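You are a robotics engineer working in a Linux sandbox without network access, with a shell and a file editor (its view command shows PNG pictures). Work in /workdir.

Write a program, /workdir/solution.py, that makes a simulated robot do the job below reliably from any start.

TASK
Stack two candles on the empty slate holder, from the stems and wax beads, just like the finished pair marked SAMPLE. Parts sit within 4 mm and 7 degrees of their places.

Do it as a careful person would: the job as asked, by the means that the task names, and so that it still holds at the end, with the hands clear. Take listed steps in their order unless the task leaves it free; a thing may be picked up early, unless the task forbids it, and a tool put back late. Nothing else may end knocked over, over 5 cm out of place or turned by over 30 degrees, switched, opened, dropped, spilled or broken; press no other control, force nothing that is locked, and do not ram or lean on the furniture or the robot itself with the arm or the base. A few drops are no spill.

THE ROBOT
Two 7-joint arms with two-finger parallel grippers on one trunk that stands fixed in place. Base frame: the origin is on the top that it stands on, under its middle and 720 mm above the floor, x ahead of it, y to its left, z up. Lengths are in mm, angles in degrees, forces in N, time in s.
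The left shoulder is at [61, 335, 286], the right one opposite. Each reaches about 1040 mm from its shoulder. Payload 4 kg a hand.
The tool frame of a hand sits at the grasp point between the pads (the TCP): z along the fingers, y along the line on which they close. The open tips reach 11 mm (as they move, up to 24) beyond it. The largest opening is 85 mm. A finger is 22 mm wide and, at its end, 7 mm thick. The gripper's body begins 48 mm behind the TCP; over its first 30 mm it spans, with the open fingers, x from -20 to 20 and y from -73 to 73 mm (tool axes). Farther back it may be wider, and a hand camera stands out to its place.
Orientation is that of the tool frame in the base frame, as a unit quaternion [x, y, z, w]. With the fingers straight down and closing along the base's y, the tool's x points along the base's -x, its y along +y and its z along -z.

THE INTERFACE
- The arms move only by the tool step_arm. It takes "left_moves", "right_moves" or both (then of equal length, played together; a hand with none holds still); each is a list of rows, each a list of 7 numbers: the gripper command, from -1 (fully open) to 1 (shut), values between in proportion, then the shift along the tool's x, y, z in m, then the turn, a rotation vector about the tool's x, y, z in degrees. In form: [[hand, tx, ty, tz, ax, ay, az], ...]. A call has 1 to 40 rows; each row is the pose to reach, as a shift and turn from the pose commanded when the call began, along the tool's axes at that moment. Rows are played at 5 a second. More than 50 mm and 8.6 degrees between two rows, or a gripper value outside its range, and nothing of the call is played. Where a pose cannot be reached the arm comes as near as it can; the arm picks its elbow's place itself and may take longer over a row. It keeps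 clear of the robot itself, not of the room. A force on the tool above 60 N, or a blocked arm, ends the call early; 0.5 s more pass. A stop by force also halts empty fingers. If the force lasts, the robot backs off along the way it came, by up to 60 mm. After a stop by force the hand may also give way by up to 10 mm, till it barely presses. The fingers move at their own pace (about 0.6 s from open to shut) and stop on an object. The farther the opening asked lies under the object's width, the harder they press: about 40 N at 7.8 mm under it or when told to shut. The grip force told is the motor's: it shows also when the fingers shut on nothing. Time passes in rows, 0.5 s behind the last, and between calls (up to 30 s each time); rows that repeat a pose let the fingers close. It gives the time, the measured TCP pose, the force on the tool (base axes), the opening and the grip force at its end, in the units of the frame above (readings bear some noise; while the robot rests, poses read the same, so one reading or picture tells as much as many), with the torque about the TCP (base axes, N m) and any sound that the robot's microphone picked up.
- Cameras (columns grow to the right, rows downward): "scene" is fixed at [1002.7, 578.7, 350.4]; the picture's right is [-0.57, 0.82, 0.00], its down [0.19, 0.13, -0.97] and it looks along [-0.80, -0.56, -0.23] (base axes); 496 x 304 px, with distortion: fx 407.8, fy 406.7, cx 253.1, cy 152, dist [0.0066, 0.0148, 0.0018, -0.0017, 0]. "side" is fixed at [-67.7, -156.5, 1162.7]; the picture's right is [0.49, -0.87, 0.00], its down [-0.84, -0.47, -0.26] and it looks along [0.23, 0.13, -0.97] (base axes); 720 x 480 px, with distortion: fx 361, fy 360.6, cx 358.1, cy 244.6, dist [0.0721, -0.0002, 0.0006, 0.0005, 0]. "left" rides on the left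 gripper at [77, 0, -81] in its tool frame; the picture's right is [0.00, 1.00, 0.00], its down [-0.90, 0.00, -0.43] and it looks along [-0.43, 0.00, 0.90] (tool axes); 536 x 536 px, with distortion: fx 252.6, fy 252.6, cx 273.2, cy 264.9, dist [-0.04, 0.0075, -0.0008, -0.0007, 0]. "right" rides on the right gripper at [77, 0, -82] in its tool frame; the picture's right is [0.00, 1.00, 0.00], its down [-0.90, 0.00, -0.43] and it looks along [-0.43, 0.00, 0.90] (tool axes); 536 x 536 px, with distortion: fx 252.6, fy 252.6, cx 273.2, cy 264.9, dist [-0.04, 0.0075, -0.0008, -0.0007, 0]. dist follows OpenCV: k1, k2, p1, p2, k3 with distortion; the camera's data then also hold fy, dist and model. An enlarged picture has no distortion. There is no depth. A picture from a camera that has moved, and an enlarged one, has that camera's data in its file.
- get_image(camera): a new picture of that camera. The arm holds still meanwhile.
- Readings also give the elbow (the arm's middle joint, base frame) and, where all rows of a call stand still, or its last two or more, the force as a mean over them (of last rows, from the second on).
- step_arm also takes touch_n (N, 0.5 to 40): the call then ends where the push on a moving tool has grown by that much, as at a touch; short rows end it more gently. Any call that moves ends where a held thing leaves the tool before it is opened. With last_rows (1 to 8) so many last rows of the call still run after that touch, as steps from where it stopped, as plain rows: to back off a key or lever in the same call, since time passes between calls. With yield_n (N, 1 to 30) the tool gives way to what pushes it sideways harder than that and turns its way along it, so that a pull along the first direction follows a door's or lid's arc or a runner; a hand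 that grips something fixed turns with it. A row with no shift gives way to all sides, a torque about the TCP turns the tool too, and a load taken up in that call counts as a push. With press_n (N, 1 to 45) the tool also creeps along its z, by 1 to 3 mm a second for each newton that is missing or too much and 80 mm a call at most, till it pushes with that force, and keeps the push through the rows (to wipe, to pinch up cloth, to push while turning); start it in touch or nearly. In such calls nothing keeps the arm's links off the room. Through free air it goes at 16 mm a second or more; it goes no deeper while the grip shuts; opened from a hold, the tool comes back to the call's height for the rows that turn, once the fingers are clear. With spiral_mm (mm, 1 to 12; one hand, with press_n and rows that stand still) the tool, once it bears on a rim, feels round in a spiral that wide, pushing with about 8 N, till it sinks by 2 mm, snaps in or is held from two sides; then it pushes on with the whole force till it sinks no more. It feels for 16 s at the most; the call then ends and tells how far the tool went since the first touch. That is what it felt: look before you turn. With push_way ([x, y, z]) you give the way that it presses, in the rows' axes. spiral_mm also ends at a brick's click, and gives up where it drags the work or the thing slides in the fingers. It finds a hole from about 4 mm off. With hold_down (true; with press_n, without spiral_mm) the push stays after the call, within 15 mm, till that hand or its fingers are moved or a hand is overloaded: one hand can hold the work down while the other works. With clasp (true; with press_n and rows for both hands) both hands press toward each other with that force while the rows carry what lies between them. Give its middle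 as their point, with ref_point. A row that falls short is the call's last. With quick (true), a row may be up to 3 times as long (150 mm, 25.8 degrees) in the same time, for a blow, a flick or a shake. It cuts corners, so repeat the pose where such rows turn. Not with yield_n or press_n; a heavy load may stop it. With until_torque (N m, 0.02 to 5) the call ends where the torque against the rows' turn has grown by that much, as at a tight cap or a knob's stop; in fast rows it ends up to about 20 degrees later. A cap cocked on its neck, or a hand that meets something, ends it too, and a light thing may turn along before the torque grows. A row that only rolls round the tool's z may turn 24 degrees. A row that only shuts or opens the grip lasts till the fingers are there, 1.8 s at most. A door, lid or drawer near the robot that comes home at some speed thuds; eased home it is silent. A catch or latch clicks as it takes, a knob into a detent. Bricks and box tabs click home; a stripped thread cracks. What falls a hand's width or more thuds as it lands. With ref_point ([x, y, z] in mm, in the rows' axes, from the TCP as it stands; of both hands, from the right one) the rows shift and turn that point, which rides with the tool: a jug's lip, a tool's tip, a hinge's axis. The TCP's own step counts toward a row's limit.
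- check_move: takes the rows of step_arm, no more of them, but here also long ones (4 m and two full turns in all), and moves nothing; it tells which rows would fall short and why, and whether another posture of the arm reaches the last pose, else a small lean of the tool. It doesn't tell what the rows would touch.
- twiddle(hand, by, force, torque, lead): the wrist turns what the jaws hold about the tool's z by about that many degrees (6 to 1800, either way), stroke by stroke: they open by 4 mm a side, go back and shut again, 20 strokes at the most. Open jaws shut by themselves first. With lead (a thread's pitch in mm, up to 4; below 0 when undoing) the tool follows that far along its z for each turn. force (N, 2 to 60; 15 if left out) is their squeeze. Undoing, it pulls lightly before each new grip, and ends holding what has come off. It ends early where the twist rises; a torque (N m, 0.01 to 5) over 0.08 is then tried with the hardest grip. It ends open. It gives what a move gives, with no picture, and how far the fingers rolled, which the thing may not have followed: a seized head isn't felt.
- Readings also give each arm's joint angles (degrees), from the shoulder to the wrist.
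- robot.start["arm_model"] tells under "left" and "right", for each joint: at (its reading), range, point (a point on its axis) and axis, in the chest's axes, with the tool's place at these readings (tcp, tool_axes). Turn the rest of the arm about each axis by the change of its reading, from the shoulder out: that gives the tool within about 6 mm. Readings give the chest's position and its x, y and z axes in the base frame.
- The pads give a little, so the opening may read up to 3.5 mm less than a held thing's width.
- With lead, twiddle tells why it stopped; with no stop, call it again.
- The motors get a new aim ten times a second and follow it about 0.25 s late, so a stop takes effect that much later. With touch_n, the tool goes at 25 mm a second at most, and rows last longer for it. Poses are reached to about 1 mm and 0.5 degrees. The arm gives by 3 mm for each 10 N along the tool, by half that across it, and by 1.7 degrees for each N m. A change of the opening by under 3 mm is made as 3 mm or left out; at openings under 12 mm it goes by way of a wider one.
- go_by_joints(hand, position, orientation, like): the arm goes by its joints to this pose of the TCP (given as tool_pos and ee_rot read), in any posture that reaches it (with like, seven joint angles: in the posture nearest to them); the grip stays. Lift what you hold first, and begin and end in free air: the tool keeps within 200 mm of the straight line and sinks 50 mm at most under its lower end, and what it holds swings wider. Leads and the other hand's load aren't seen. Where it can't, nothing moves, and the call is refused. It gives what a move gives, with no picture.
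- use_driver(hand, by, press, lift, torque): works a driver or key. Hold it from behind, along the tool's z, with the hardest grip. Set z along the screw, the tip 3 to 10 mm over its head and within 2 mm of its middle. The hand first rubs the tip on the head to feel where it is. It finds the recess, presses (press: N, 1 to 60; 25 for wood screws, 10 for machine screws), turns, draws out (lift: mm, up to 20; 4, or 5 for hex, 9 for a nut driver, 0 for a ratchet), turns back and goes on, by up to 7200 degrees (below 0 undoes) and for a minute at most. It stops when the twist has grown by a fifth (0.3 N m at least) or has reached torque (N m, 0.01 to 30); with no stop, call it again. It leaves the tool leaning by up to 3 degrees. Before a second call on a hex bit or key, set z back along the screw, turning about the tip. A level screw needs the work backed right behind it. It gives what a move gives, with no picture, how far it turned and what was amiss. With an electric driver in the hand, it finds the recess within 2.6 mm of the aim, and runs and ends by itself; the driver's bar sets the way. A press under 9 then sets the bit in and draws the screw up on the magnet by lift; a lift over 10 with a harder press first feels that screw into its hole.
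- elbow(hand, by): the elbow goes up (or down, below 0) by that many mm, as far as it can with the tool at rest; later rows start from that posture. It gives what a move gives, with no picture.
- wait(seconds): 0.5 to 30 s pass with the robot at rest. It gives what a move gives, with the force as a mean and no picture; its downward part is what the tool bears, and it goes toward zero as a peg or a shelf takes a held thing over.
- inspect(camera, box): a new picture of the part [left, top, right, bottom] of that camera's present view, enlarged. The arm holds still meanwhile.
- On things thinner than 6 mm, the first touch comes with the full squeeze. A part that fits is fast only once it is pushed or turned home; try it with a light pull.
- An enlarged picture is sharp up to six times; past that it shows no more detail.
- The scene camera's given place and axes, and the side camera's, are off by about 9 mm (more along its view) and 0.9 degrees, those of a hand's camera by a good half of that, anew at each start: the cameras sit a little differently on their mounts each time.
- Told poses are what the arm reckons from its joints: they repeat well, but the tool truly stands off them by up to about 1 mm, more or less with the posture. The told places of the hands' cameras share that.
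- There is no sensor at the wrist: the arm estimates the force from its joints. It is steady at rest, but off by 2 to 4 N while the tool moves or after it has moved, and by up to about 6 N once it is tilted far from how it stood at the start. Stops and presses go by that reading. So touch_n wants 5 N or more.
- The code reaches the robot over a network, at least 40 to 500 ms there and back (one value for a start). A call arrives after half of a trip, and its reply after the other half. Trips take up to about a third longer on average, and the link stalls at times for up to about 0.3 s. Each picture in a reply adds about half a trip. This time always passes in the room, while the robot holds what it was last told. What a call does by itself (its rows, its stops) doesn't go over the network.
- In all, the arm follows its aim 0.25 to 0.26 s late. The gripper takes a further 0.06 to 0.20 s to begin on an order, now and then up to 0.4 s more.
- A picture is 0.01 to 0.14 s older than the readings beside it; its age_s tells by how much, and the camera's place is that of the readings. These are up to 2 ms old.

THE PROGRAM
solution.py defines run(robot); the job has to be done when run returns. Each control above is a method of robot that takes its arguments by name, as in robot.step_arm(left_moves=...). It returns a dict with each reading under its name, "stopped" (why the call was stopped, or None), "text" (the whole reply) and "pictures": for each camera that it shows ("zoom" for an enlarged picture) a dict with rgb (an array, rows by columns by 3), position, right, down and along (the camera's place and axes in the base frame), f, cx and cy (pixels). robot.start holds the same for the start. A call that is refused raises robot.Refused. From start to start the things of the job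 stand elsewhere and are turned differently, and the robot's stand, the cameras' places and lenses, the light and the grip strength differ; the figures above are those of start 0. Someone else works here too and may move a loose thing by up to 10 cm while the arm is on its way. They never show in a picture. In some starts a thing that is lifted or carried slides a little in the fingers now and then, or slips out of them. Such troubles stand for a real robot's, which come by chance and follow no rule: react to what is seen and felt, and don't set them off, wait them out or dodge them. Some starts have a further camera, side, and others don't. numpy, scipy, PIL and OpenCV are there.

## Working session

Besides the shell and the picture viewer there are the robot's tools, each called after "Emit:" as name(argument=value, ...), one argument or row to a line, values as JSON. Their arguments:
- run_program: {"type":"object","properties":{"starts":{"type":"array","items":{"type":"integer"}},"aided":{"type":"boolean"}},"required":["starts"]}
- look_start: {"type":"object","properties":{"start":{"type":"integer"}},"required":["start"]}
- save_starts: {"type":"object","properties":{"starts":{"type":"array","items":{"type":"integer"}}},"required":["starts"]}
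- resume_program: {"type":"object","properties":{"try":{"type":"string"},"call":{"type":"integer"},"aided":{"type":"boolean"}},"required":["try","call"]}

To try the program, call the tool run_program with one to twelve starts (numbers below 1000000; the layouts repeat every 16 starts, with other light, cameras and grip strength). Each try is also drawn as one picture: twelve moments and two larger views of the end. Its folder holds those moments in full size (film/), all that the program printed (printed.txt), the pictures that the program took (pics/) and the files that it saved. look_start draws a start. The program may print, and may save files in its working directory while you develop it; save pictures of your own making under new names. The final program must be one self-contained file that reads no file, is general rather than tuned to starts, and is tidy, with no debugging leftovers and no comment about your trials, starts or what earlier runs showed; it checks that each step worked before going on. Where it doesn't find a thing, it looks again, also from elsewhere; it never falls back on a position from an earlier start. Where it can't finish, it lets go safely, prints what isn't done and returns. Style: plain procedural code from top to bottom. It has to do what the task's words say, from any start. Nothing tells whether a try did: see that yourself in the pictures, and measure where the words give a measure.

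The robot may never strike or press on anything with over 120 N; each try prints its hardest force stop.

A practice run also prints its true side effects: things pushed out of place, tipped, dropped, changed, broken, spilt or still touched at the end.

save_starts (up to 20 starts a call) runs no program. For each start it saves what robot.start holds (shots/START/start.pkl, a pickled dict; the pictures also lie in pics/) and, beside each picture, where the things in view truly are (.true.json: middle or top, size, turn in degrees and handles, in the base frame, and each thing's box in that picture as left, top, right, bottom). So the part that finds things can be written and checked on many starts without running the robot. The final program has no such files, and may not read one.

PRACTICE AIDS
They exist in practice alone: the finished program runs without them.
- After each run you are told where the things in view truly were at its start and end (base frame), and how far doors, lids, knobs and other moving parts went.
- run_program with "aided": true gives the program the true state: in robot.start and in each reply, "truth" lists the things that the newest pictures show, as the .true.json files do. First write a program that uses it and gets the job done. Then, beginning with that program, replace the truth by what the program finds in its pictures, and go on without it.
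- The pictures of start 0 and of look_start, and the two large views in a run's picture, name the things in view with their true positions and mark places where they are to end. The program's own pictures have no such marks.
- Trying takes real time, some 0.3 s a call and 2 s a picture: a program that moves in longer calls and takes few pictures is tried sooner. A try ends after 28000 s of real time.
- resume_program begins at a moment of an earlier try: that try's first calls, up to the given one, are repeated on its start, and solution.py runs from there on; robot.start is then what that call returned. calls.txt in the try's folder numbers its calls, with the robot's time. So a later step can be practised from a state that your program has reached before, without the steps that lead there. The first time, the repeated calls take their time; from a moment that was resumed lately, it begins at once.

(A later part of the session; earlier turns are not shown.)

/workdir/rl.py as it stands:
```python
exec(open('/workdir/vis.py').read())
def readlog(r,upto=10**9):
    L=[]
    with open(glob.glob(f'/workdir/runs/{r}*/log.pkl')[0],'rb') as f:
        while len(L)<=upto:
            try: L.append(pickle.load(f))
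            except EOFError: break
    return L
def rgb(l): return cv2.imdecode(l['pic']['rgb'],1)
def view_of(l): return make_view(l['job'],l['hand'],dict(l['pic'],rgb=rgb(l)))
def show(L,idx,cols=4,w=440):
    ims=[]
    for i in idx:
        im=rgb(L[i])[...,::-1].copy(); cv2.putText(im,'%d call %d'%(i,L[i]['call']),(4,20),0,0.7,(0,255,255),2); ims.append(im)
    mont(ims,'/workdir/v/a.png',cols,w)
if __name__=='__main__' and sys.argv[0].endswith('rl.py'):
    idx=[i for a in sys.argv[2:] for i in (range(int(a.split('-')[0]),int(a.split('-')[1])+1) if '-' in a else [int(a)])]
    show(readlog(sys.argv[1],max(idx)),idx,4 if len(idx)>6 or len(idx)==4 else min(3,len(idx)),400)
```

```bash
cd /workdir && cat src/40_plan* src/50_survey*
```

```text
# ---------------------------------------------------------------- what stands where

def carried_by(thing, p, R):
    """A thing of the tool's frame in the base frame."""
    return dict(thing, centre=p + R @ thing["centre"], axes=R @ thing["axes"])


def seen_from(thing, p, R):
    """A thing of the base frame in the tool's frame."""
    return carried_by(thing, -R.T @ p, R.T)


def end_of(thing, side):
    """The middle of a thing's foot (-1) or top (1)."""
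    return thing["centre"] + thing["axes"][:, 2] * side * SIZES[thing["kind"]][1] / 2


def tilt_of(thing):
    return angle_between(thing["axes"][:, 2], UP)


def heading_of(way):
    return np.degrees(np.arctan2(way[1], way[0]))


def seated(holder, k, names):
    """The last of these parts in its place on a socket, where the first is the stem."""
    place = sockets_of(holder)[k]
    if len(names) == 1:
        hidden = SOCKET_TOP - SOCKET_FLOOR + stack_height(holder["stacks"][k][1:])
        return new_thing(names[0], "stem", place, SOCKET_FLOOR + STEM_LENGTH / 2, hidden=hidden)
    return new_thing(names[-1], KINDS[names[-1]], place, SOCKET_TOP + stack_height(names[1:-1]) + stack_height(names[-1:]) / 2)


def candle_parts(holder, k):
    names = holder["stacks"][k]
    return [seated(holder, k, names[:count + 1]) for count in range(len(names))]


def thing_balls(thing):
    """A bead or stem as balls, in the frame that it is given in."""
    radius, height = SIZES[thing["kind"]]
    ball = min(radius, height / 2)
    middles = np.outer(np.linspace(-67, 67, 12), UP) if thing["kind"] == "stem" else ring(radius - ball, 0, 8)[:, :3]
    return np.column_stack([thing["centre"] + middles @ thing["axes"].T, np.full(len(middles), ball + 1)])


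def thing_block(thing, spare=0.0):
    radius, height = SIZES[thing["kind"]]
    (x, y, z), axis = thing["centre"], thing["axes"][:, 2]
    half_high = height / 2 * abs(axis[2]) + radius * norm(axis[:2])
    return [x, y, heading_of(axis), height / 2 * norm(axis[:2]), 0, radius + spare, z - half_high, z + half_high]


def slab_block(slab, half, top):
    return [*slab["centre"][:2], heading_of(slab["axes"][:, 0]), *half, 0, 0, top]


def over(slab, half, places, margin=0.0):
    return (abs((places[..., :2] - slab["centre"][:2]) @ slab["axes"][:2, :2]) + margin < half).all(-1)


def obstacles(job, without=()):
    """All known things as blocks, but for those named."""
    blocks, holder = list(job["fixtures"]), job["holder"]
    for board in job["boards"]:
        blocks += [slab_block(carried_by(block, board["centre"], board["axes"]), (18, 18), BLOCK_TOP) for block in board["blocks"]]
    if holder:
        blocks += [slab_block(holder, SLATE, SLATE_TOP)]
        blocks += [[*socket[:2], 0, 0, 0, SOCKET_RADIUS, 0, SOCKET_TOP] for socket in sockets_of(holder)]
        parts = candle_parts(holder, 0) + candle_parts(holder, 1)
        blocks += [thing_block(part, STEM_PLAY if part["kind"] == "stem" else 2) for part in parts if part["name"] not in without]
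    return blocks + [thing_block(thing) for name, thing in job["things"].items() if name not in without]


def ground(job):
    """The table, the slate and the boards, which finger tips may come very close to."""
    slabs = [slab_block(job["holder"], SLATE, SLATE_TOP + 2)] + [slab_block(board, BOARD, BOARD_TOP) for board in job["boards"]]
    return [[0, 0, 0, 3000, 3000, 0, -50, 0]] + slabs


# ---------------------------------------------------------------- planning grasps, placings and views

def quality(own, things):
    """1 for ample room, 0 for the least that will do, below 0 for too little."""
    return np.minimum(np.minimum((own - 7) / 20, (things - 2) / 9), 1)


def rooms_along(job, hand, ways, R, balls, blocks):
    """Postures at the start of each way (its index and the joint angles), and the room they have up to each of its places."""
    arm = job["arms"][hand]
    index, start = postures(arm, ways[:, 0], R)
    room = np.full((len(index), ways.shape[1]), -9.0)
    rods = arm_rods(job, other(hand), parked(job, other(hand)))
    blocks = [block for block in blocks if norm(block[:2] - ways[0, -1, :2]) < 420 + block[3]]
    alive, q, least = np.arange(len(index)), start, np.ones(len(index))
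    for k in range(ways.shape[1]):
        if not len(alive):
            break
        q, good = follow(arm, q, ways[index[alive], k], R[index[alive]], 3 if k else 0)
        least = np.minimum.reduce([least, quality(*gaps(arm, q, balls, blocks, rods)), 0.6 + joint_room(arm, q) / 10])
        good &= least > 0
        alive, q, least = alive[good], q[good], least[good]
        room[alive, k] = least
    return index, start, room


def effort(job, hand, q, start=None):
    """A small cost for long ways and strained postures."""
    start = joints(job, hand) if start is None else start
    strain = (abs(q[..., 2]) + abs(q[..., 4])) / 1200 + np.maximum(abs(q[..., 0]) - 100, 0) / 150
    return norm((q - start) * JOINT_WEIGHT) / 900 + strain


def bearing(thing):
    return "lying" if tilt_of(thing) > 35 else "stem" if thing["kind"] == "stem" else "bead"


def ways_up(thing):
    """The thing, and the same with its other end for its top where that is just as good."""
    either = thing["kind"] not in ("stem", "cone") and tilt_of(thing) > 55
    return [thing] + [dict(thing, axes=thing["axes"] * [1, -1, -1])] * int(either)


def grasp_points(thing, lean):
    """Where a thing's middle may lie in the tool frame: for each spot on it a list with the firmest hold first."""
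    kind = thing["kind"]
    radius, height = SIZES[kind]
    axes, tip = hand_axes(0.0, lean), tip_reach(2 * radius)
    corner = np.array([-np.sign(lean) * 7.5, 0, tip - 3.5])
    if kind == "stem" and bearing(thing) == "lying":
        across = np.sign(lean) * axes[0]
        return np.array([[corner * [-1, 1, 1] - across * depth - axes[2] * spot for depth in (5, 2.5, 1, 0, -2, -5)] for spot in (45, 25, 0)])
    if kind == "stem":
        return np.array([[[0, 0, tip - depth] - axes[2] * 42 for depth in (13, 7, 3.5)]])
    if abs(lean) > 90:
        return np.array([[[0, 0, tip - depth] + axes[2] * 8 * (kind == "cone") for depth in (11, 7, 4)]])
    levels = {"cone": [1.0, 2.5], "ball": [2.5, 5, 8], "drum": [2.5, 5, 8]}.get(kind, [1.5, 3.5, 6])
    ahead = np.sign(lean) * np.interp(abs(lean), [0, 20, 45, 60], [7.5, 3, 0, -2])
    return np.array([[corner + axes.T @ [ahead, 0, height / 2 - level - 3.5] for level in levels]])


def plan_grasp(job, hand, thing, lean, near=None):
    """The best grasp of a thing at this lean from its axis, if asked one near a given grasp; or None."""
    width = 2 * SIZES[thing["kind"]][0]
    opening = width + (20 if bearing(thing) == "stem" else 13)
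    points = grasp_points(thing, lean)
    spot, heading = (a.ravel() for a in np.meshgrid(np.arange(len(points)), np.arange(0, 360, 10.0)))
    R = frame_of(thing["axes"][:, 2]) @ hand_axes(heading, np.full(len(spot), lean))
    hold = np.full(len(R), -1)
    for k in reversed(range(points.shape[1])):
        p = thing["centre"] - np.einsum("nij,nj->ni", R, points[spot, k])
        hold[np.minimum(*(gap_to_blocks(placed(hand_balls(w), p, R), ground(job)) for w in (opening, width))) > 0.4] = k
    if near is not None:
        hold[(np.degrees(Rotation.from_matrix(near["R"].T @ R).magnitude()) > 16) | (spot != near["spot"])] = -1
    R, spot, hold = R[hold >= 0], spot[hold >= 0], hold[hold >= 0]
    if not len(R):
        return None
    p = thing["centre"] - np.einsum("nij,nj->ni", R, points[spot, hold])
    ways = p[:, None] + np.outer([75, 50, 25, 10, 0], UP)
    index, start, room = rooms_along(job, hand, ways, R, hand_balls(opening), obstacles(job, [thing["name"]]))
    if not len(index) or room[:, -1].max() < 0:
        return None
    swing = abs(start[:, 0] - heading_of(job["holder"]["centre"] - job["arms"][hand]["point"][0]))
    worth = room[:, -1] - 0.2 * (hold + spot)[index] - effort(job, hand, start) - np.maximum(swing - 100, 0) / 150
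    k = worth.argmax()
    i = index[k]
    return dict(hand=hand, lean=lean, spot=spot[i], start=ways[i, 0], end=p[i], R=R[i], posture=start[k], opening=opening,
                thing=thing, held=seen_from(thing, p[i], R[i]), room=room[k, -1], worth=worth[k])


def plan_placing(job, hand, held, place, rise, aside, without=(), stem=None, posture=None):
    """The best way to lower a held thing upright to a place, from this much higher up and aside; or None.

    Along a stem it may be let go a little above its place, where the hand has no room to go on."""
    R = turn(UP, np.arange(0, 360, 7.5)) @ held["axes"].T
    p = place - R @ held["centre"]
    drops = [24.0, 12.0, 6.0, 0.0] if stem else [0.0]
    rises = np.array([rise, *np.linspace(rise, drops[0], 4)[:-1], *drops])
    ways = p[:, None] + np.outer(rises, UP)
    ways[:, 0] -= aside * unit(R[:, :, 0] * [1, 1, 0])
    balls = hand_balls(2 * SIZES[held["kind"]][0] + 12)
    index, start, room = rooms_along(job, hand, ways, R, balls, obstacles(job, without))
    if stem:
        touching = gap_to_blocks(placed(balls, ways[0], R[:1]), [thing_block(stem)]) < 3
        room[:, np.cumsum(touching) > 0] = -9
    worth = np.where((room > 0) & (rises <= drops[0]), room - rises / 50 - effort(job, hand, start, posture)[:, None], -9)
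    if not len(index) or worth.max() == -9:
        return None
    k, end = np.unravel_index(worth.argmax(), worth.shape)
    return dict(start=ways[index[k], 0], end=ways[index[k], end], R=R[index[k]], posture=start[k], drop=rises[end], room=room[k, end], worth=worth[k, end])


def plan_seating(job, hand, held, k, posture=None):
    """The best way to bring a held part to its place on a socket, starting where the camera sees past it."""
    names = job["holder"]["stacks"][k]
    seat = seated(job["holder"], k, names + [held["name"]])
    if not names:
        return plan_placing(job, hand, held, seat["centre"], SOCKET_TOP - SOCKET_FLOOR + 22, 22, posture=posture)
    rise, stem = CANDLE_TOP + 14 - end_of(seat, -1)[2], seated(job["holder"], k, names[:1])
    return plan_placing(job, hand, held, seat["centre"], rise, 55, names, stem, posture)


def route_cost(job, grasp, placing):
    """The cost of carrying a part from a grasp to a placing; without a clear path it is endless."""
    hand, balls = grasp["hand"], np.vstack([hand_balls(grasp["opening"]), thing_balls(grasp["held"])])
    path = find_path(job, hand, grasp["posture"], placing["posture"], balls, parked(job, other(hand)), True)
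    return np.inf if path is None else min(carrying_cost(job["arms"][hand], path[None])[0] / 1000, 1)


def plan_transfer(job, name, k):
    """The best grasp from which a part can be seated on a socket, or None."""
    best, most = None, -9
    for rank, lean in enumerate(LEANS[bearing(job["things"][name])]):
        for grasp in [plan_grasp(job, hand, thing, lean) for hand in HANDS for thing in ways_up(job["things"][name])]:
            placing = grasp and plan_seating(job, grasp["hand"], grasp["held"], k, grasp["posture"])
            if placing:
                worth = min(grasp["room"], placing["room"]) - placing["drop"] / 30 + (grasp["worth"] + placing["worth"]) / 2 - rank / 12
                worth -= route_cost(job, grasp, placing) if worth > most else 0
                best, most = (grasp, worth) if worth > most else (best, most)
        if most > 1.1:
            break
    return best


def plan_view(job, hand, target, distance, heading, slant):
    """The worth of the best posture with a free view of the target from about this heading and slant, and the posture."""
    arm, (mount, mount_axes) = job["arms"][hand], job["mounts"][hand]
    sight = mount_axes @ unit([0, -0.12, 1])
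    turns, slants = (a.ravel() for a in np.meshgrid(np.arange(-180, 180, 15.0), [-16.0, -8, 0, 8, 16]))
    R = hand_axes(heading + turns, slant + slants - np.degrees(np.arctan2(sight[0], sight[2])))
    eye = target - R @ sight * distance
    index, q = postures(arm, eye - R @ mount, R)
    if not len(index):
        return -9, None
    rods = arm_rods(job, other(hand), parked(job, other(hand)))
    own, things = gaps(arm, q, carried_balls(job, hand), obstacles(job), rods)
    line = target + (eye[index] - target)[:, None] * np.linspace(0.1, 1, 14)[:, None]
    line = np.concatenate([line, np.zeros(line.shape[:2] + (1,))], 2)
    points = forward(arm, q)[2]
    in_sight = np.minimum(gap_to_frame(line), gap_to_rod(line, points[:, 1], points[:, 3], 50))
    worth = np.minimum(in_sight, 60) / 100 - abs(turns[index]) / 120 - abs(slants[index]) / 50 - effort(job, hand, q)
    worth[(np.minimum(own, things) < 33) | (in_sight < 12) | (joint_room(arm, q) < 4)] = -9
    return worth.max(), q[worth.argmax()]


# ---------------------------------------------------------------- surveying the table

def sight_all(job, views):
    """For each bead and the holder, the views that agree on where it is."""
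    for view in views:
        if "things" not in view:
            found = [spot_bead(job, view, name) for name in KINDS] + spot_slabs(job, [view], "holder", 1, stacks=[[], []])
            view["things"] = {thing["name"]: dict(thing, pixel=project(view, thing["centre"]), ends=project(view, sockets_of(thing)))
                              for thing in found if thing}
        for thing in view["things"].values():
            thing["centre"] = cast(view, thing["pixel"], thing["centre"][2])
    return {name: agreeing([(view, view["things"][name]) for view in views
                            if name in view["things"] and not by_sample(job, view, view["things"][name]["centre"])])
            for name in [*KINDS, "holder"]}


def calibrate_on(job, views):
    sightings, groups = [], sight_all(job, views)
    for name in KINDS:
        sightings += [(view, name, bead["pixel"], SIZES[bead["kind"]][1] / 2 + 3, 6) for view, bead in groups[name]]
    for view, holder in groups["holder"]:
        ends = holder["ends"][::1 if holder["axes"][:, 0] @ groups["holder"][0][1]["axes"][:, 0] > 0 else -1]
        sightings += [(view, "socket %d" % k, pixel, SOCKET_TOP, 0.7) for k, pixel in enumerate(ends)]
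    if sightings:
        calibrate(job, sightings)
    for view in views:
        set_mount(view, job["mount_error"][view["hand"]])


def read_sample(views):
    """The sample's two candles with their orders and places, or an empty list."""
    pair = read_pair(views, spot_columns(views, [name for name in KINDS if name != "white"], 0.22, 12, 5, 0.05)) or []
    for candle in pair:
        name = candle["order"][-1]
        top = new_thing(name, KINDS[name], candle["place"], SOCKET_TOP + stack_height(candle["order"]) - SIZES[KINDS[name]][1] / 2)
        if shown(views, top):
            candle["place"] = fit(shown(views, top), top, [15, 15, 0.5, 0, 0, 0], 12)["centre"][:2]
    return list(pair)


def look_at(job, target, distance, heading, slant, hands=HANDS):
    """A list with a view of the target from about this heading and slant; empty where no hand can get one."""
    plans = [(*plan_view(job, hand, np.array(target, float), distance, heading, slant), hand) for hand in hands]
    for worth, posture, hand in sorted(plans, key=lambda plan: -plan[0]):
        if worth > -9 and park(job, other(hand)) and travel(job, hand, posture):
            return [take_view(job, hand)]
    return []


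def sweep_aims(turned):
    """The sweep over the table, with its headings turned by so much."""
    return [(target, distance, heading + turned, slant) for _, target, distance, heading, slant in SWEEP]


def map_table(job, views):
    """Enters all that the views agree on, and gives the places that need another look (None if unknown)."""
    groups, doubts = sight_all(job, views), []
    for name, group in groups.items():
        if len(group) < 2:
            doubts.append(group[0][1]["centre"] if group else None)
        if group:
            guesses = sorted((thing for _, thing in group), key=tilt_of)
            freedom = [20, 20, 1, 0, 0, 5] if name == "holder" else [20, 20, 4, 6, 6, 0]
            job["things"][name] = best_fit([view for view, _ in group], guesses[:3], freedom, 7) or guesses[0]
    job["holder"] = job["things"].pop("holder", None)
    job["boards"] = spot_slabs(job, views, "board", 2, blocks=[])
    stems = spot_stems(views)[:2]
    for name, stem in zip(STEMS, stems):
        job["things"][name] = dict(stem, name=name)
        for board in job["boards"]:
            if over(board, BOARD, stem["centre"]):
                block = new_thing("block", "block", stem["centre"], 0, board["axes"])
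                board["blocks"] = [seen_from(block, board["centre"], board["axes"])]
    return doubts + [None] * (4 - len(stems) - len(job["boards"]))


def survey(job):
    """Looks the table over till the sample is read and every part is found; tells whether they are."""
    views = [view for hand, *aim in SWEEP for view in look_at(job, *aim, hands=[hand])]
    for turned in (70, -70, 180, None):
        calibrate_on(job, views)
        job["sample"] = read_sample(views)
        doubts = map_table(job, views)
        aims = [(place, 330, heading, 14) for place in doubts if place is not None for heading in (0, 120, 240)]
        unclear = [candle["place"] for candle in job["sample"] if candle["weakest"] < 0.1]
        if turned is None or not (doubts or unclear or not job["sample"]):
            break
        aims += [([*place, 90], 330, heading + turned / 3, 52) for place in unclear for heading in (130, 190)]
        if not job["sample"] or any(place is None for place in doubts):
            aims += sweep_aims(turned)
        views += [view for aim in aims for view in look_at(job, *aim)]
    if not (job["sample"] and job["holder"]) or min(candle["weakest"] for candle in job["sample"]) < 0.03:
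        return False
    one, two = (candle["place"] for candle in job["sample"])
    line = [*(one + two) / 2, heading_of(two - one)]
    job["fixtures"] = [[*line, *SLATE, 4, 0, SLATE_TOP], [*line, SOCKET_X, 0, 38, 0, CANDLE_TOP + 3]]
    clutter, job["bare"] = spot_clutter(views, FRAME_BLOCKS + obstacles(job) + ground(job)[1:])
    job["fixtures"] += clutter
    candles = job["sample"][::1 if job["holder"]["axes"][:2, 0] @ (two - one) > 0 else -1]
    job["orders"] = [candle["order"] for candle in candles]
    return True
```

```bash
cd /workdir && cat src/60_work* devhooks.py; cat t17.py
```

```text
# ---------------------------------------------------------------- keeping track of things

def loose_names(job):
    taken = sum(job["holder"]["stacks"], []) + [held["name"] for held in job["held"].values() if held]
    return [name for name in (*STEMS, *KINDS) if name not in taken]


def at_rest(job, thing, way):
    """The thing, moved along a way to where it rests on the table, a board or the slate, if that is close."""
    points = body_of(thing)
    floors = [BOARD_TOP * over(board, BOARD, points, 2) for board in job["boards"]] + [SLATE_TOP * over(job["holder"], SLATE, points, 2)]
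    gap = (points[:, 2] - np.max(floors, 0)).min()
    return dict(thing, centre=thing["centre"] - way * gap / way[2]) if abs(gap) < 4 else thing


def refit_slab(job, view, slab):
    """A board or the holder where a view shows it; None if that is not where it was, nor near there."""
    fits = [fit([view], slab, [6, 6, 0.5, 0, 0, 2], 4)]
    if not (trusted(fits[0]) and fits[0]["outer"] > 0.82 and fits[0]["inner"] > 0.7):
        more = {key: slab[key] for key in ("stacks", "blocks") if key in slab}
        for one in spot_slabs(job, [view], slab["kind"], 2, **more):
            clearer = one["seen"] > 0.5 and one["outer"] > max(fits[0]["outer"] + 0.05, 0.65) and grade(one) > grade(fits[0]) + 0.1
            if clearer and norm(one["centre"] - slab["centre"]) < 125:
                fits.append(dict(one, axes=turn(UP, 180.0 * (one["axes"][:, 0] @ slab["axes"][:, 0] < 0)) @ one["axes"]))
    found = max(filter(trusted, fits), key=grade, default=None)
    return found and dict(found, centre=found["centre"] * [1, 1, 0])


def well_seen(view, thing):
    """Whether a thing is near enough, far enough below and far enough within a view to tell where it is."""
    way = thing["centre"] - view["eye"]
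    return norm(way) < 560 and angle_between(way, -UP) < 60 and angle_between(way, view["axes"][:, 2]) < 40 and bool(shown([view], thing))


def refresh(job, view):
    """Brings the places of all things up to date with a view; tells whether it shows the holder."""
    holder_shown = False
    for slab in job["boards"] + [job["holder"]]:
        found = well_seen(view, slab) and refit_slab(job, view, slab)
        if found:
            if slab["kind"] == "board" and norm(found["centre"] - slab["centre"]) > 6:
                for name, thing in job["things"].items():
                    if over(slab, BOARD, thing["centre"]):
                        job["things"][name] = carried_by(seen_from(thing, slab["centre"], slab["axes"]), found["centre"], found["axes"])
            slab.update(found)
            holder_shown = slab["kind"] == "holder"
    for name in [name for name in loose_names(job) if name in KINDS and name not in job["lost"]]:
        known = job["things"].get(name)
        found = known and shown([view], known) and best_fit([view], [known], [6, 6, 1.5, 2, 2, 0], 3)
        found = found or spot_bead(job, view, name)
        if found and well_seen(view, found) and (not known or 7 < norm(found["centre"] - known["centre"]) < 125):
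            job["things"][name] = at_rest(job, found, found["centre"] - view["eye"])
    return holder_shown


def measure_loose(job, view, thing):
    """A loose part as an enlarged picture shows it, or None."""
    zoom = take_zoom(job, view, body_of(thing, 8))
    if bearing(thing) == "lying":
        return best_fit([view, zoom], [thing], [4, 4, 0.5, 1.5, 1.5, 3], 3)
    if bearing(thing) == "stem":
        return best_fit([view, zoom], [thing], [6, 6, 0.5, 1.5, 1.5, 0], 4, -STEM_LENGTH / 2)
    upright = dict(thing, axes=np.eye(3))
    found = best_fit([zoom], [thing, upright] + leanings(upright, 14, 6), [8, 8, 3, 8, 8, 0], 3)
    return found and at_rest(job, found, found["centre"] - view["eye"])


def measure_held(job, hand, zoom):
    """The part in the hand as an enlarged picture shows it, or None."""
    held, (p, R) = job["held"][hand], tool_pose(job, hand)
    guess = carried_by(held, p, R)
    if held["kind"] != "stem":
        slid = [dict(guess, centre=guess["centre"] + R @ shift) for shift in ([0, 0, 7], [7, 0, 0], [-7, 0, 0])]
        return best_fit([zoom], [guess] + slid + leanings(guess, 14, 6), [4, 4, 2.5, 4, 4, 0], 3)
    pinch, zoom = p + R[:, 2] * 15, dict(zoom, free=np.ones_like(zoom["free"]))
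    swung = [turned_about(guess, pinch, turn(R[:, 1], degrees)) for degrees in (0.0, -4.0, 4.0, -9.0, 9.0, -15.0, 15.0)]
    guesses = [dict(one, centre=one["centre"] + one["axes"][:, 2] * slide + R[:, 1] * aside)
               for slide in (0, -4, 4, -8, -13) for aside in (0, -1.2, 1.2) for one in swung]
    fits = [fit([zoom], one, [1.5, 1.5, 2, 2, 2, 0], 3, (pinch - guess["centre"]) @ guess["axes"][:, 2]) for one in guesses]
    return max((one for one in fits if one["inner"] > 0.78 and min(one["outer"], one["colour"]) > 0.35),
               key=lambda one: grade(one) - norm(one["centre"] - guess["centre"]) / 40, default=None)


def measure_stem(job, views, k):
    """The stem on a socket, leaning as the views show it, or None."""
    stem, pivot = candle_parts(job["holder"], k)[0], -STEM_LENGTH / 2
    guesses = [stem] + leanings(stem, 2.2, 6, pivot) + leanings(stem, 4.5, 10, pivot)
    return best_fit(views, guesses, [1, 1, 0.3, 3, 3, 0], 3, pivot)


def other_things(job):
    return [*job["things"].values(), *candle_parts(job["holder"], 0), *candle_parts(job["holder"], 1)]


def suspects(job, view, name):
    """Wherever the view shows a patch of a part's colour and size: the part as if it lay there."""
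    view = behind(view, [body_of(thing, 3) for thing in other_things(job) if thing["kind"] == "stem"])
    if name in STEMS:
        laid, headings = from_above(view, likeness(view, "pale cream"), 10), np.arange(0, 180, 4.0)
        scores = np.array([match_footprint(laid, 62, 0, STEM_RADIUS, heading) for heading in headings])
        guesses = [new_thing(name, "stem", place, 10, frame_of(turn(UP, headings[scores[:, row, column].argmax()])[:, 0]), hidden=0)
                   for place, (row, column) in peaks(scores.max(0), 3, 0.3, 110)]
    else:
        score = match_footprint(from_above(view, likeness(view, name), 15), 0, 0, SIZES[KINDS[name]][0], border=14)
        guesses = [new_thing(name, KINDS[name], place, 15) for place, _ in peaks(score, 3, 0.2, 25)]
    return [guess for guess in guesses if not by_sample(job, view, guess["centre"])
            and gap_to_blocks(np.append(guess["centre"], 0)[None], job["fixtures"] + FRAME_BLOCKS) > 0]


def pose_of(first, views, guess):
    """How a part lies that was suspected in a first view, as further views show it; or None."""
    heights = np.arange(5, 62, 5.0)
    if guess["kind"] == "stem":
        feet, tops = ([cast(first, project(first, end_of(guess, side)), z) for z in heights] for side in (-1, 1))
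        guesses = [dict(guess, centre=(foot + top) / 2, axes=frame_of(unit(top - foot))) for foot in feet for top in tops]
    else:
        guesses = [dict(guess, centre=cast(first, project(first, guess["centre"]), z)) for z in heights]
    guess = max(guesses, key=lambda one: sum(colour_share(view, one)[0] for view in views))
    if guess["kind"] == "stem":
        guesses = [dict(guess, axes=guess["axes"] * [1, side, side]) for side in (1, -1)]
        guesses = [dict(one, centre=one["centre"] + one["axes"][:, 2] * shift) for one in guesses for shift in (-8, -4, 0, 4, 8, 12, 16)]
        return max(filter(trusted, [fit(views, one, [6, 6, 4, 4, 4, 4], 5) for one in guesses]), key=grade, default=None)
    guess = dict(guess, centre=fit(views, guess, [10, 10, 6, 0, 0, 0], 8)["centre"])
    slants = [(25, 6), (55, 10), (88, 12)] + [(121, 10), (155, 5), (180, 1)] * (guess["kind"] == "cone")
    found = best_fit(views, sum([leanings(guess, degrees, count) for degrees, count in slants], [guess]), [5, 5, 5, 15, 15, 15], 5)
    return found and min(ways_up(found), key=tilt_of)


def examine(job, first, guess):
    """Looks closely from three sides at a suspected part; gives a list with the part as it lies, if it is that."""
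    views = []
    for heading in (0, 120, 240):
        for view in look_at(job, guess["centre"], 260, heading, 28):
            zoom = take_zoom(job, view, body_of(guess, 22))
            nearer = [thing for thing in other_things(job) if norm(thing["centre"] - view["eye"]) < norm(guess["centre"] - view["eye"])]
            views.append(behind(dict(zoom, slack=1.0), [body_of(thing) for thing in nearer]))
    found = len(views) > 1 and pose_of(first, views, guess)
    return [dict(at_rest(job, found, UP), examined=True)] if found else []


def find_again(job, name):
    """Looks for a part round its last place and then all over the table; tells whether it was found."""
    failures = job["searches"].get(name, 0)
    aims = [(job["lost"][name] * [1, 1, 0], 370, heading, 14) for heading in (0, 120, 240)] if name in job["lost"] else []
    views, tried = [], []
    for aim in aims + sweep_aims(120 * failures) if failures < 2 else []:
        for view in look_at(job, *aim):
            views.append(view)
            refresh(job, view)
            taken = [thing["centre"] for thing in other_things(job) if thing["kind"] == "stem"]
            found = [dict(stem, name=name) for stem in (spot_stems(views) if name in STEMS else [])
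                     if all(norm((stem["centre"] - place)[:2]) > 30 for place in taken)]
            guesses = [guess for guess in suspects(job, view, name) if all(norm(guess["centre"] - place) > 25 for place in tried)]
            if guesses and not found:
                tried.append(guesses[0]["centre"])
                found = examine(job, view, guesses[0])
                trace("! examined", guesses[0], *found)
            if found:
                job["things"][name] = found[0]
                job["lost"].pop(name, None)
            if name in job["things"]:
                return True
    job["searches"][name] = failures + 1
    return False


# ---------------------------------------------------------------- taking and seating parts

def pick_up(job, plan):
    """Measures a part from above, takes it and lifts it; tells whether the hand holds it."""
    hand, thing, name = plan["hand"], plan["thing"], plan["thing"]["name"]
    job["tries"][name] -= 1
    set_opening(job, hand, plan["opening"])
    if not arrive(job, hand, plan):
        return False
    view = take_view(job, hand)
    refresh(job, view)
    if norm(job["things"][name]["centre"] - thing["centre"]) > 12:
        trace(name, "has moved")
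        return False
    found = measure_loose(job, view, dict(thing, centre=job["things"][name]["centre"]))
    trace(name, hand, plan["lean"], "room %.2f" % plan["room"], "measured", found)
    coloured, free = colour_share(view, thing)
    found = found or (thing.get("examined") and coloured > 0.4 * free and thing)
    if not found:
        job["lost"][name] = job["things"].pop(name)["centre"]
        return False
    job["things"][name], planned = dict(found, examined=False), plan
    plan = plan_grasp(job, hand, job["things"][name], plan["lean"], plan)
    if plan is None or plan["room"] < planned["room"] - 0.45:
        return False
    glide(job, hand, [(plan["end"] + UP * 55, 8)], plan["R"])
    glide(job, hand, [(plan["end"] + UP * 10, 9), (plan["end"], 2.5)], plan["R"], touch_n=TOUCH)
    (p, R), width = tool_pose(job, hand), 2 * SIZES[thing["kind"]][0]
    trace("   down", p - plan["end"], job["now"]["stopped"])
    if norm(p - plan["end"]) < 3.5:
        set_opening(job, hand, width - (STEM_SQUEEZE if name in STEMS else BEAD_SQUEEZE))
        if gripping(job, hand) and abs(opening_of(job, hand) - width + 0.5) < 3:
            held = seen_from(job["things"].pop(name), p, R)
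            job["held"][hand], job["last grasp"] = dict(held, centre=held["centre"] * [1, 0, 1], hidden=0), plan
        else:
            set_opening(job, hand, plan["opening"])
    glide(job, hand, [(p + UP * 30, 5), (p + UP * 75, 12)])
    trace("   held", opening_of(job, hand), "force", job["now"][hand + "_grip_force"], "asked", (1 - job["grip"][hand]) * 42.5)
    return not lost_hold(job, hand)


def let_go(job, hand):
    held, job["held"][hand] = job["held"][hand], None
    set_opening(job, hand, 2 * SIZES[held["kind"]][0] + (20 if held["kind"] == "stem" else 12))


def lower_onto(job, hand, entry, seat, drop):
    """Lowers the held part, upright, through the entry down to its seat; gives how far its foot stays above that."""
    held, (_, R) = job["held"][hand], tool_pose(job, hand)
    R = Rotation.align_vectors([UP], [R @ held["axes"][:, 2]])[0].as_matrix() @ R
    foot, goal = R @ end_of(held, -1), end_of(seat, -1)
    if held["kind"] == "stem":
        ways = [(entry - UP * 6, 1.5), (goal - UP * 3, 2)]
    else:
        centred = np.append(goal[:2], entry[2] - 30)
        ways = [(entry - UP * 21, 2.2), (centred, 3), (goal + UP * min(drop + 6, centred[2] - goal[2]), 12), (goal + UP * drop, 2)]
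    if glide(job, hand, [(entry + UP * 8 - foot, 9)], R) and not lost_hold(job, hand):
        glide(job, hand, [(place - foot, step) for place, step in ways], R, touch_n=TOUCH)
    above = (tool_pose(job, hand)[0] + foot - goal)[2]
    if drop + 4 < above < entry[2] - goal[2] - (8 if held["kind"] == "stem" else 24) and not lost_hold(job, hand):
        glide(job, hand, [(goal + UP * drop - foot, 3)], R, touch_n=TOUCH + 3)
        above = (tool_pose(job, hand)[0] + foot - goal)[2]
    return above


def past_held(job, view):
    """A fresh view without what the part in that hand covers."""
    held = job["held"][view["hand"]]
    return behind(view, [body_of(carried_by(held, *tool_pose(job, view["hand"])), 1.3)] if held else [])


def entry_region(job, k):
    """Points round the place where the next part enters at a socket: its mouth, or the tip of its stem."""
    return sockets_of(job["holder"])[k] + ring(STEM_PLAY + 6, CANDLE_TOP - SOCKET_TOP if job["holder"]["stacks"][k] else 0)[:, :3]


def measure_entry(job, views, k, holder_shown):
    """A list with the place where the next part enters at a socket; empty if the views do not show it."""
    if not job["holder"]["stacks"][k]:
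        return [sockets_of(job["holder"])[k]] if holder_shown else []
    stem = measure_stem(job, views, k)
    trace("   stem", stem)
    return [end_of(stem, 1)] if stem else []


def look_for_entry(job, hand, k):
    """The same as seen from farther off, where the hand hides less of the holder."""
    for heading in job["random"].permutation([0, 120, 240]):
        for view in look_at(job, job["holder"]["centre"] + UP * 40, 380, heading, 20, [hand]):
            if refresh(job, past_held(job, view)):
                zoom = take_zoom(job, view, entry_region(job, k))
                entries = measure_entry(job, [past_held(job, view), past_held(job, zoom)], k, True)
                if entries:
                    return entries
    return []


def seat_part(job, hand, k):
    """Puts the held stem into a socket or the held bead over its stem, and lets go; tells whether it did."""
    names, plan, seen_before, misses = job["holder"]["stacks"][k], None, [], 0
    for attempt in range(len(PROBES)):
        held = job["held"][hand]
        plan = held and (plan or plan_seating(job, hand, held, k))
        there = plan and arrive(job, hand, plan)
        if lost_hold(job, hand) or not plan:
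            return False
        if not there:
            plan = None
            continue
        view, (p, R), socket = take_view(job, hand), tool_pose(job, hand), sockets_of(job["holder"])[k]
        holder_shown = refresh(job, past_held(job, view))
        if norm(sockets_of(job["holder"])[k] - socket) > 5:
            trace("   holder has moved", holder_shown, job["holder"])
            plan, seen_before = None, []
            continue
        zoom = take_zoom(job, view, np.vstack([body_of(carried_by(held, p, R), 6), entry_region(job, k)]))
        found = measure_held(job, hand, zoom)
        trace("   in hand", found, "socket", sockets_of(job["holder"])[k], holder_shown, "drop", plan["drop"])
        part = found or carried_by(held, p, R)
        job["held"][hand] = seen_from(part, p, R)
        entries = measure_entry(job, [past_held(job, view), past_held(job, zoom)], k, holder_shown) or seen_before
        if not entries:
            seen_before = look_for_entry(job, hand, k)
        if not entries or tilt_of(part) > 12 or (not found and attempt < 2):
            plan = None
            continue
        seat = seated(job["holder"], k, names + [held["name"]])
        above = lower_onto(job, hand, entries[0] + [*PROBES[misses], 0], seat, plan["drop"])
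        trace("   lowered", above, job["now"]["stopped"])
        home = not lost_hold(job, hand) and above < max(plan["drop"] + 5, CANDLE_TOP - end_of(seat, -1)[2] - 35 if names else 0)
        if home:
            let_go(job, hand)
        clear = plan["start"] + UP * (0 if names or not home else 30)
        glide(job, hand, [(np.append(tool_pose(job, hand)[0][:2], clear[2]), 11), (clear, 14)])
        if job["held"][hand] is None:
            return check_seat(job, hand, k, seat)
        misses += 1
    return False


def check_seat(job, hand, k, seat):
    """Looks whether a part sits where it was let go, and enters it on its socket if so, else as fallen."""
    name, stack = seat["name"], job["holder"]["stacks"][k]
    job["lost"].pop(name, None)
    stack.append(name)
    for heading in (None, 0, 120, 240):
        for view in [take_view(job, hand)] if heading is None else look_at(job, seat["centre"], 280, heading, 40, [hand]):
            refresh(job, view)
            if name in STEMS:
                found = measure_stem(job, [view], k)
            else:
                found = fit([view], candle_parts(job["holder"], k)[-1], [5, 5, 2, 2, 2, 0], 5)
                found = found if found["outer"] > 0.45 and found["colour"] > 0.3 and norm(found["centre"] - seat["centre"]) < 12 else None
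            trace("   check", found)
            if found:
                return True
    job["lost"][stack.pop()] = seat["centre"] * [1, 1, 0]
    return False


def free_spots(job):
    """Places on the bare table with room all round, the roomiest near the holder first."""
    cells = np.concatenate([GRID, np.zeros(GRID.shape[:2] + (2,))], 2)[:, :, None]
    free = job["bare"] & ON_TABLE & (gap_to_blocks(cells, FRAME_BLOCKS + obstacles(job) + ground(job)[1:]) > 0)
    room = cv2.distanceTransform(free.astype(np.uint8), cv2.DIST_L2, 3) * CELL
    worth = (room > 42) * (np.minimum(room, 70) + 100 - norm(GRID - job["holder"]["centre"][:2]) / 12)
    return [place for place, _ in peaks(worth, 10, 0, 90)]


def plan_setting_down(job, hand, held, posture=None):
    """The best way to put a held bead on the bare table, as nearly upright as the hand can get it there; or None."""
    down, plans = -held["axes"][:, 2], []
    for lean in (52, 28):
        righted = dict(held, axes=turn(np.cross(down, UP), max(angle_between(down, UP) - lean, 0)) @ held["axes"])
        height = ((held["centre"] - body_of(held)) @ righted["axes"][:, 2]).max()
        for rank, spot in enumerate(free_spots(job)):
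            plan = plan_placing(job, hand, righted, np.append(spot, height), 70, 0, posture=posture)
            plans += [dict(plan, worth=plan["worth"] - rank / 10)] if plan else []
            if plan and plan["room"] > 0.8:
                break
        if plans:
            return max(plans, key=lambda plan: plan["worth"])
    return None


def set_down(job, hand):
    """Puts a held bead down gently in the open; a stem, or a bead that finds no room, goes back to where it was."""
    plans = [job["held"][hand]["name"] in KINDS and plan_setting_down(job, hand, job["held"][hand]), job["last grasp"]]
    plan = next((plan for plan in plans if plan and job["held"][hand] and arrive(job, hand, plan)), None)
    if not lost_hold(job, hand):
        held, (p, R) = job["held"][hand], tool_pose(job, hand)
        end = plan["end"] if plan else p - UP * body_of(carried_by(held, p, R))[:, 2].min()
        glide(job, hand, [(end + UP * 30, 10), (end, 2.5)], touch_n=TOUCH)
        job["lost"][held["name"]] = carried_by(held, *tool_pose(job, hand))["centre"]
        trace("! set down", held["name"], job["lost"][held["name"]], tool_pose(job, hand)[0] - end)
        let_go(job, hand)
        glide(job, hand, [(p, 10)])


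def plan_clearing(job, name):
    """A grasp from which a bead that cannot be seated directly can be set down in the open, or None."""
    thing = job["things"][name]
    grasps = [plan_grasp(job, hand, one, lean) for lean in CLEARING_LEANS[bearing(thing)] for hand in HANDS for one in ways_up(thing)]
    for grasp in sorted(filter(None, grasps), key=lambda grasp: max(abs(grasp["lean"]) - 50, 0) / 40 - grasp["worth"]):
        placing = plan_setting_down(job, grasp["hand"], grasp["held"], grasp["posture"])
        if placing and route_cost(job, grasp, placing) < np.inf:
            return grasp
    return None


# ---------------------------------------------------------------- the job

def next_parts(job):
    """What may be seated next, as (name, socket): the stems first, then each candle's beads from the bottom up."""
    stacks = job["holder"]["stacks"]
    stems = [(name, k) for name in STEMS for k in (0, 1) if not stacks[k] and name in loose_names(job)]
    return stems + [(order[len(stack) - 1], k) for k, (stack, order) in enumerate(zip(stacks, job["orders"])) if 0 < len(stack) <= len(order)]


def add_part(job):
    """One try at seating the next part, or else at making room for it; tells whether there is any use in going on."""
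    wanted = [(name, k) for name, k in next_parts(job) if job["tries"][name] and (name in job["things"] or find_again(job, name))]
    for name, k in wanted:
        grasp = plan_transfer(job, name, k)
        if grasp:
            if pick_up(job, grasp):
                seat_part(job, grasp["hand"], k)
            return True
    places = np.array([job["things"][name]["centre"] for name, _ in wanted]).reshape(-1, 3)
    distances = {name: norm(places - bead["centre"]).min(initial=999) for name, bead in job["things"].items() if name in KINDS}
    for name in sorted(distances, key=distances.get):
        grasp = distances[name] < 100 and job["tries"][name] > 2 and plan_clearing(job, name)
        if grasp:
            pick_up(job, grasp)
            return True
    return False


def new_job(robot):
    start = robot.start
    job = dict(robot=robot, now=start, random=np.random.default_rng(0), things={}, lost={}, searches={}, boards=[], sample=[],
               holder=None, orders=[], fixtures=[[0, 0, 0, 2000, 2000, 0, 0, CANDLE_TOP + 3]],
               tries=dict.fromkeys((*STEMS, *KINDS), TRIES_PER_PART), arms={}, mounts={}, mount_error={}, gain={}, grip={}, held={}, trail={})
    for hand in HANDS:
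        picture, (p, R) = start["pictures"][hand], tool_pose(job, hand)
        job["mounts"][hand] = (picture["position"] - p) @ R, R.T @ np.column_stack([picture[key] for key in ("right", "down", "along")])
        job["arms"][hand], job["mount_error"][hand], job["gain"][hand] = read_arm(start, hand), np.zeros(6), np.ones(3)
        job["grip"][hand], job["held"][hand], job["trail"][hand] = -1.0, None, []
    return job


def run(robot):
    job = new_job(robot)
    if survey(job):
        print("The sample shows, from the bottom up:", job["orders"])
        for _ in range(45):
            try:
                if not next_parts(job) or not add_part(job):
                    break
            except robot.Refused as refusal:
                print("A move was refused:", refusal)
            for hand in HANDS:
                if job["held"][hand]:
                    set_down(job, hand)
        left = loose_names(job)
        print("Not done, these parts are not seated: " + ", ".join(left) if left else "Both candles are stacked.")
    else:
        print("Not done: the sample could not be read or the empty holder was not found.")
    for hand in HANDS:
        park(job, hand)


# ---- development hooks (not part of the final program)
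import pickle, time, copy
_LOG = None
def _fmt(a):
    if isinstance(a, dict) and "centre" in a:
        t = [x for x in _TRUTH if x["name"].startswith("wax stem" if a["kind"] == "stem" else a["name"])]
        t = min(t, key=lambda x: norm(np.array(x["centre"]) - a["centre"])) if t else None
        return "<%s t%.1f%s %s>" % (np.round(a["centre"], 1).tolist(), tilt_of(a), " err%s t%d" % (np.round(a["centre"] - t["centre"], 1).tolist(), t["tilt"]) if t else "",
                                     "/".join("%.2f" % a[k] for k in ("seen", "outer", "inner", "colour") if k in a))
    if isinstance(a, np.ndarray): return str(np.round(a, 1).tolist())
    if isinstance(a, float): return "%.1f" % a
    return str(a)[:110]
_TRUTH = []; _N = [0, 0, 0.0]
def trace(*a):
    with open("trace.txt", "a") as f: print("[%d|%d|%.0f]" % tuple(_N), *map(_fmt, a), file=f)
_call = call
def call(job, name, **arguments):
    global _LOG, _TRUTH
    _N[0] += 1
    reply = _call(job, name, **arguments)
    _N[2] = job["now"]["time_s"]
    if name in ("get_image", "inspect"):
        _LOG = _LOG or open("log.pkl", "wb")
        pic = dict(reply["pictures"]["zoom" if name == "inspect" else arguments["camera"]]); pic["rgb"] = cv2.imencode(".png", np.asarray(pic["rgb"]))[1]
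        _TRUTH = reply.get("truth") or (_TRUTH if name == "inspect" else [])
        state = {k: v for k, v in job.items() if k not in ("robot", "bare")}; state["now"] = {k: v for k, v in job["now"].items() if k not in ("pictures", "truth")}
        pickle.dump(dict(name=name, hand=arguments["camera"], pic=pic, truth=_TRUTH, job=state, call=_N[0]), _LOG); _LOG.flush(); _N[1] += 1
    return reply

_run = run
def run(robot):
    _run(robot)
    T = {}
    for cam in ("scene",):
        for t in robot.get_image(camera=cam).get("truth") or []: T[(t["name"], tuple(t["centre"]))] = t
    H = [t for t in T.values() if "holder" in t["name"]]
    if H:
        S = np.array(H[0]["centre"][:2]) + np.outer([-58, 58], turn(UP, H[0]["yaw"])[:2, 0])
        parts = [t for t in T.values() if "wax" in t["name"]]
        print("TRUTH n", len(parts), "worst off %.1f" % max(norm(S - t["centre"][:2]).min() for t in parts), "tilt", max(t["tilt"] for t in parts), "z", sorted(int(t["centre"][2]) for t in parts))
exec(open('rl.py').read().split("if __name__")[0])
L=readlog('027_start10',16); j13,j15=L[13]['job'],L[15]['job']
for seed in range(6):
    job=dict(j15,random=np.random.default_rng(seed),trail=dict(left=[],right=[])); hand='left'; b=carried_balls(job,hand); rest=joints(job,'right')
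    t0=time.process_time(); there=find_path(job,hand,parked(job,hand),joints(job,hand),b,rest,False)
    plain=find_path(job,hand,joints(job,hand),parked(job,hand),b,rest,False)
    if there is not None: job['trail'][hand]=[q+job['random'].normal(size=7)*1.5 for q in there[:-1]]
    back=find_path(job,hand,joints(job,hand),parked(job,hand),b,rest,False)
    print([None if p is None else len(p) for p in (there,plain,back)],'%.1f'%(time.process_time()-t0))
    if there is not None and seed<2: print(there.round(), forward(job['arms'][hand],there)[0].round())
L=readlog('027_start14',90); job=dict(L[88]['job'],trail=dict(left=[],right=[])); g=job['things']['green']; print(g['centre'],g['axes'][:,2])
print(plan_clearing(job,'green'))
for own in (3,0,-4):
    def quality(o,t): return np.minimum(np.minimum((o-own)/20,(t-2)/9),1)
    G=[(lean,hand,round(x['room'],2)) for lean in CLEARING_LEANS['lying'] for hand in HANDS for one in ways_up(g) for x in [plan_grasp(job,hand,one,lean)] if x]; print(own,G)
show(L,[79,80,82,84],4,400)
```

```bash
cd /workdir && cat feas.py; cat rl.py; cat common.py; ls shots | head -50; ls runs | tail -20; nproc; free -g
```

```text
exec(open('/workdir/vis.py').read())
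ORDER=[['blue','pink','yellow','green','red'],['purple','orange','white','teal','brown']]
class Rob: pass
def world(s):
    r=Rob(); r.start=start(s); job=new_job(r); T=truth(s); job['fixtures']=[[-80,130,60,58,0,60,0,165]]; job['bare']=ON_TABLE&(GRID@[.707,.707]<430)&(GRID@[.707,.707]>-520)
    for t in T:
        n=t['name']; c=np.array(t['centre'],float)
        if n=='slate holder': job['holder']=new_thing('holder','holder',c,0,turn(UP,t['yaw']),stacks=[[],[]])
        elif n=='wax stem':
            job['things'][STEMS[int(c[0]>0)]]=new_thing(STEMS[int(c[0]>0)],'stem',c,79,hidden=24)
            if c[0]<0: job['boards'].append(new_thing('board','board',c+[88,28,0],0,turn(UP,45.),blocks=[new_thing('b','b',[-82,42.4],0)]))
        elif n=='right bead board': job['boards'].append(new_thing('board','board',c,0,turn(UP,t['yaw']),blocks=[new_thing('b','b',[82,42.4],0)]))
    for t in T:
        n=t['name']; c=np.array(t['centre'],float)
        if n.endswith('wax bead'):
            a=UP.copy()
            if t['tilt']>1:
                b=min(job['boards'],key=lambda b:norm(c-b['centre'])); l=b['axes'].T@(c-b['centre']); e=abs(l[:2])-[117.5,77.5]; o=np.zeros(3); k=e.argmax(); o[k]=np.sign(l[k])
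                a=unit(UP+b['axes']@o*np.tan(np.radians(t['tilt'])))
            job['things'][n.split()[0]]=new_thing(n.split()[0],KINDS[n.split()[0]],c,c[2],frame_of(a))
    job['orders']=ORDER[::1 if job['holder']['axes'][:2,0]@[.5,.85]>0 else -1]
    job['now']=dict(job['now'])
    for h in HANDS: job['now'][h+'_joint angles']=parked(job,h)
    return job
if __name__=='__main__':
  for s in map(int,sys.argv[1:]):
    job=world(s); t0=time.time(); out=''
    while next_parts(job):
        for i,(n,k) in enumerate(next_parts(job)):
            g=plan_transfer(job,n,k)
            if g: break
        else: out+=' STUCK %s'%next_parts(job); break
        pl=plan_seating(job,g['hand'],g['held'],k,g['posture'])
        out+=' %s%s:%s%d'%('!'*i,n[:3],g['hand'][0],g['lean'])+('(%.1f,%.1f)'%(g['room'],pl['room']) if min(g['room'],pl['room'])<0.7 else '')+('d%d'%pl['drop'] if pl['drop'] else '')
        job['holder']['stacks'][k].append(n); job['things'].pop(n); job['now'][g['hand']+'_joint angles']=pl['posture']; job['now'][other(g['hand'])+'_joint angles']=parked(job,other(g['hand']))
    print(s,out,'t',round(time.time()-t0))
exec(open('/workdir/vis.py').read())
def readlog(r,upto=10**9):
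    L=[]
    with open(glob.glob(f'/workdir/runs/{r}*/log.pkl')[0],'rb') as f:
        while len(L)<=upto:
            try: L.append(pickle.load(f))
            except EOFError: break
    return L
def rgb(l): return cv2.imdecode(l['pic']['rgb'],1)
def view_of(l): return make_view(l['job'],l['hand'],dict(l['pic'],rgb=rgb(l)))
def show(L,idx,cols=4,w=440):
    ims=[]
    for i in idx:
        im=rgb(L[i])[...,::-1].copy(); cv2.putText(im,'%d call %d'%(i,L[i]['call']),(4,20),0,0.7,(0,255,255),2); ims.append(im)
    mont(ims,'/workdir/v/a.png',cols,w)
if __name__=='__main__' and sys.argv[0].endswith('rl.py'):
    idx=[i for a in sys.argv[2:] for i in (range(int(a.split('-')[0]),int(a.split('-')[1])+1) if '-' in a else [int(a)])]
    show(readlog(sys.argv[1],max(idx)),idx,4 if len(idx)>6 or len(idx)==4 else min(3,len(idx)),400)
import json,glob,pickle,numpy as np,cv2
def truth(s):
    th={}
    for f in glob.glob(f'shots/{s}/pics/*.true.json'):
        for t in json.load(open(f))['things']:
            th[(t['name'],tuple(t['centre']))]=t
    return list(th.values())
def start(s): return pickle.load(open(f'shots/{s}/start.pkl','rb'))
0
1
10
11
12
13
14
15
2
3
4
5
6
7
8
9
018_start5
018_start6
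019_start4
020_start2
021_start4
022_start2
023_start2
024_start2
025_start4
025_start7
025_start8
025_start9
026_start10
026_start11
026_start12
026_start13
027_start10
027_start12
027_start14
027_start15
2
               total        used        free      shared  buff/cache   available
Mem:               3           0           3           0           0           3
Swap:              0           0           0
```

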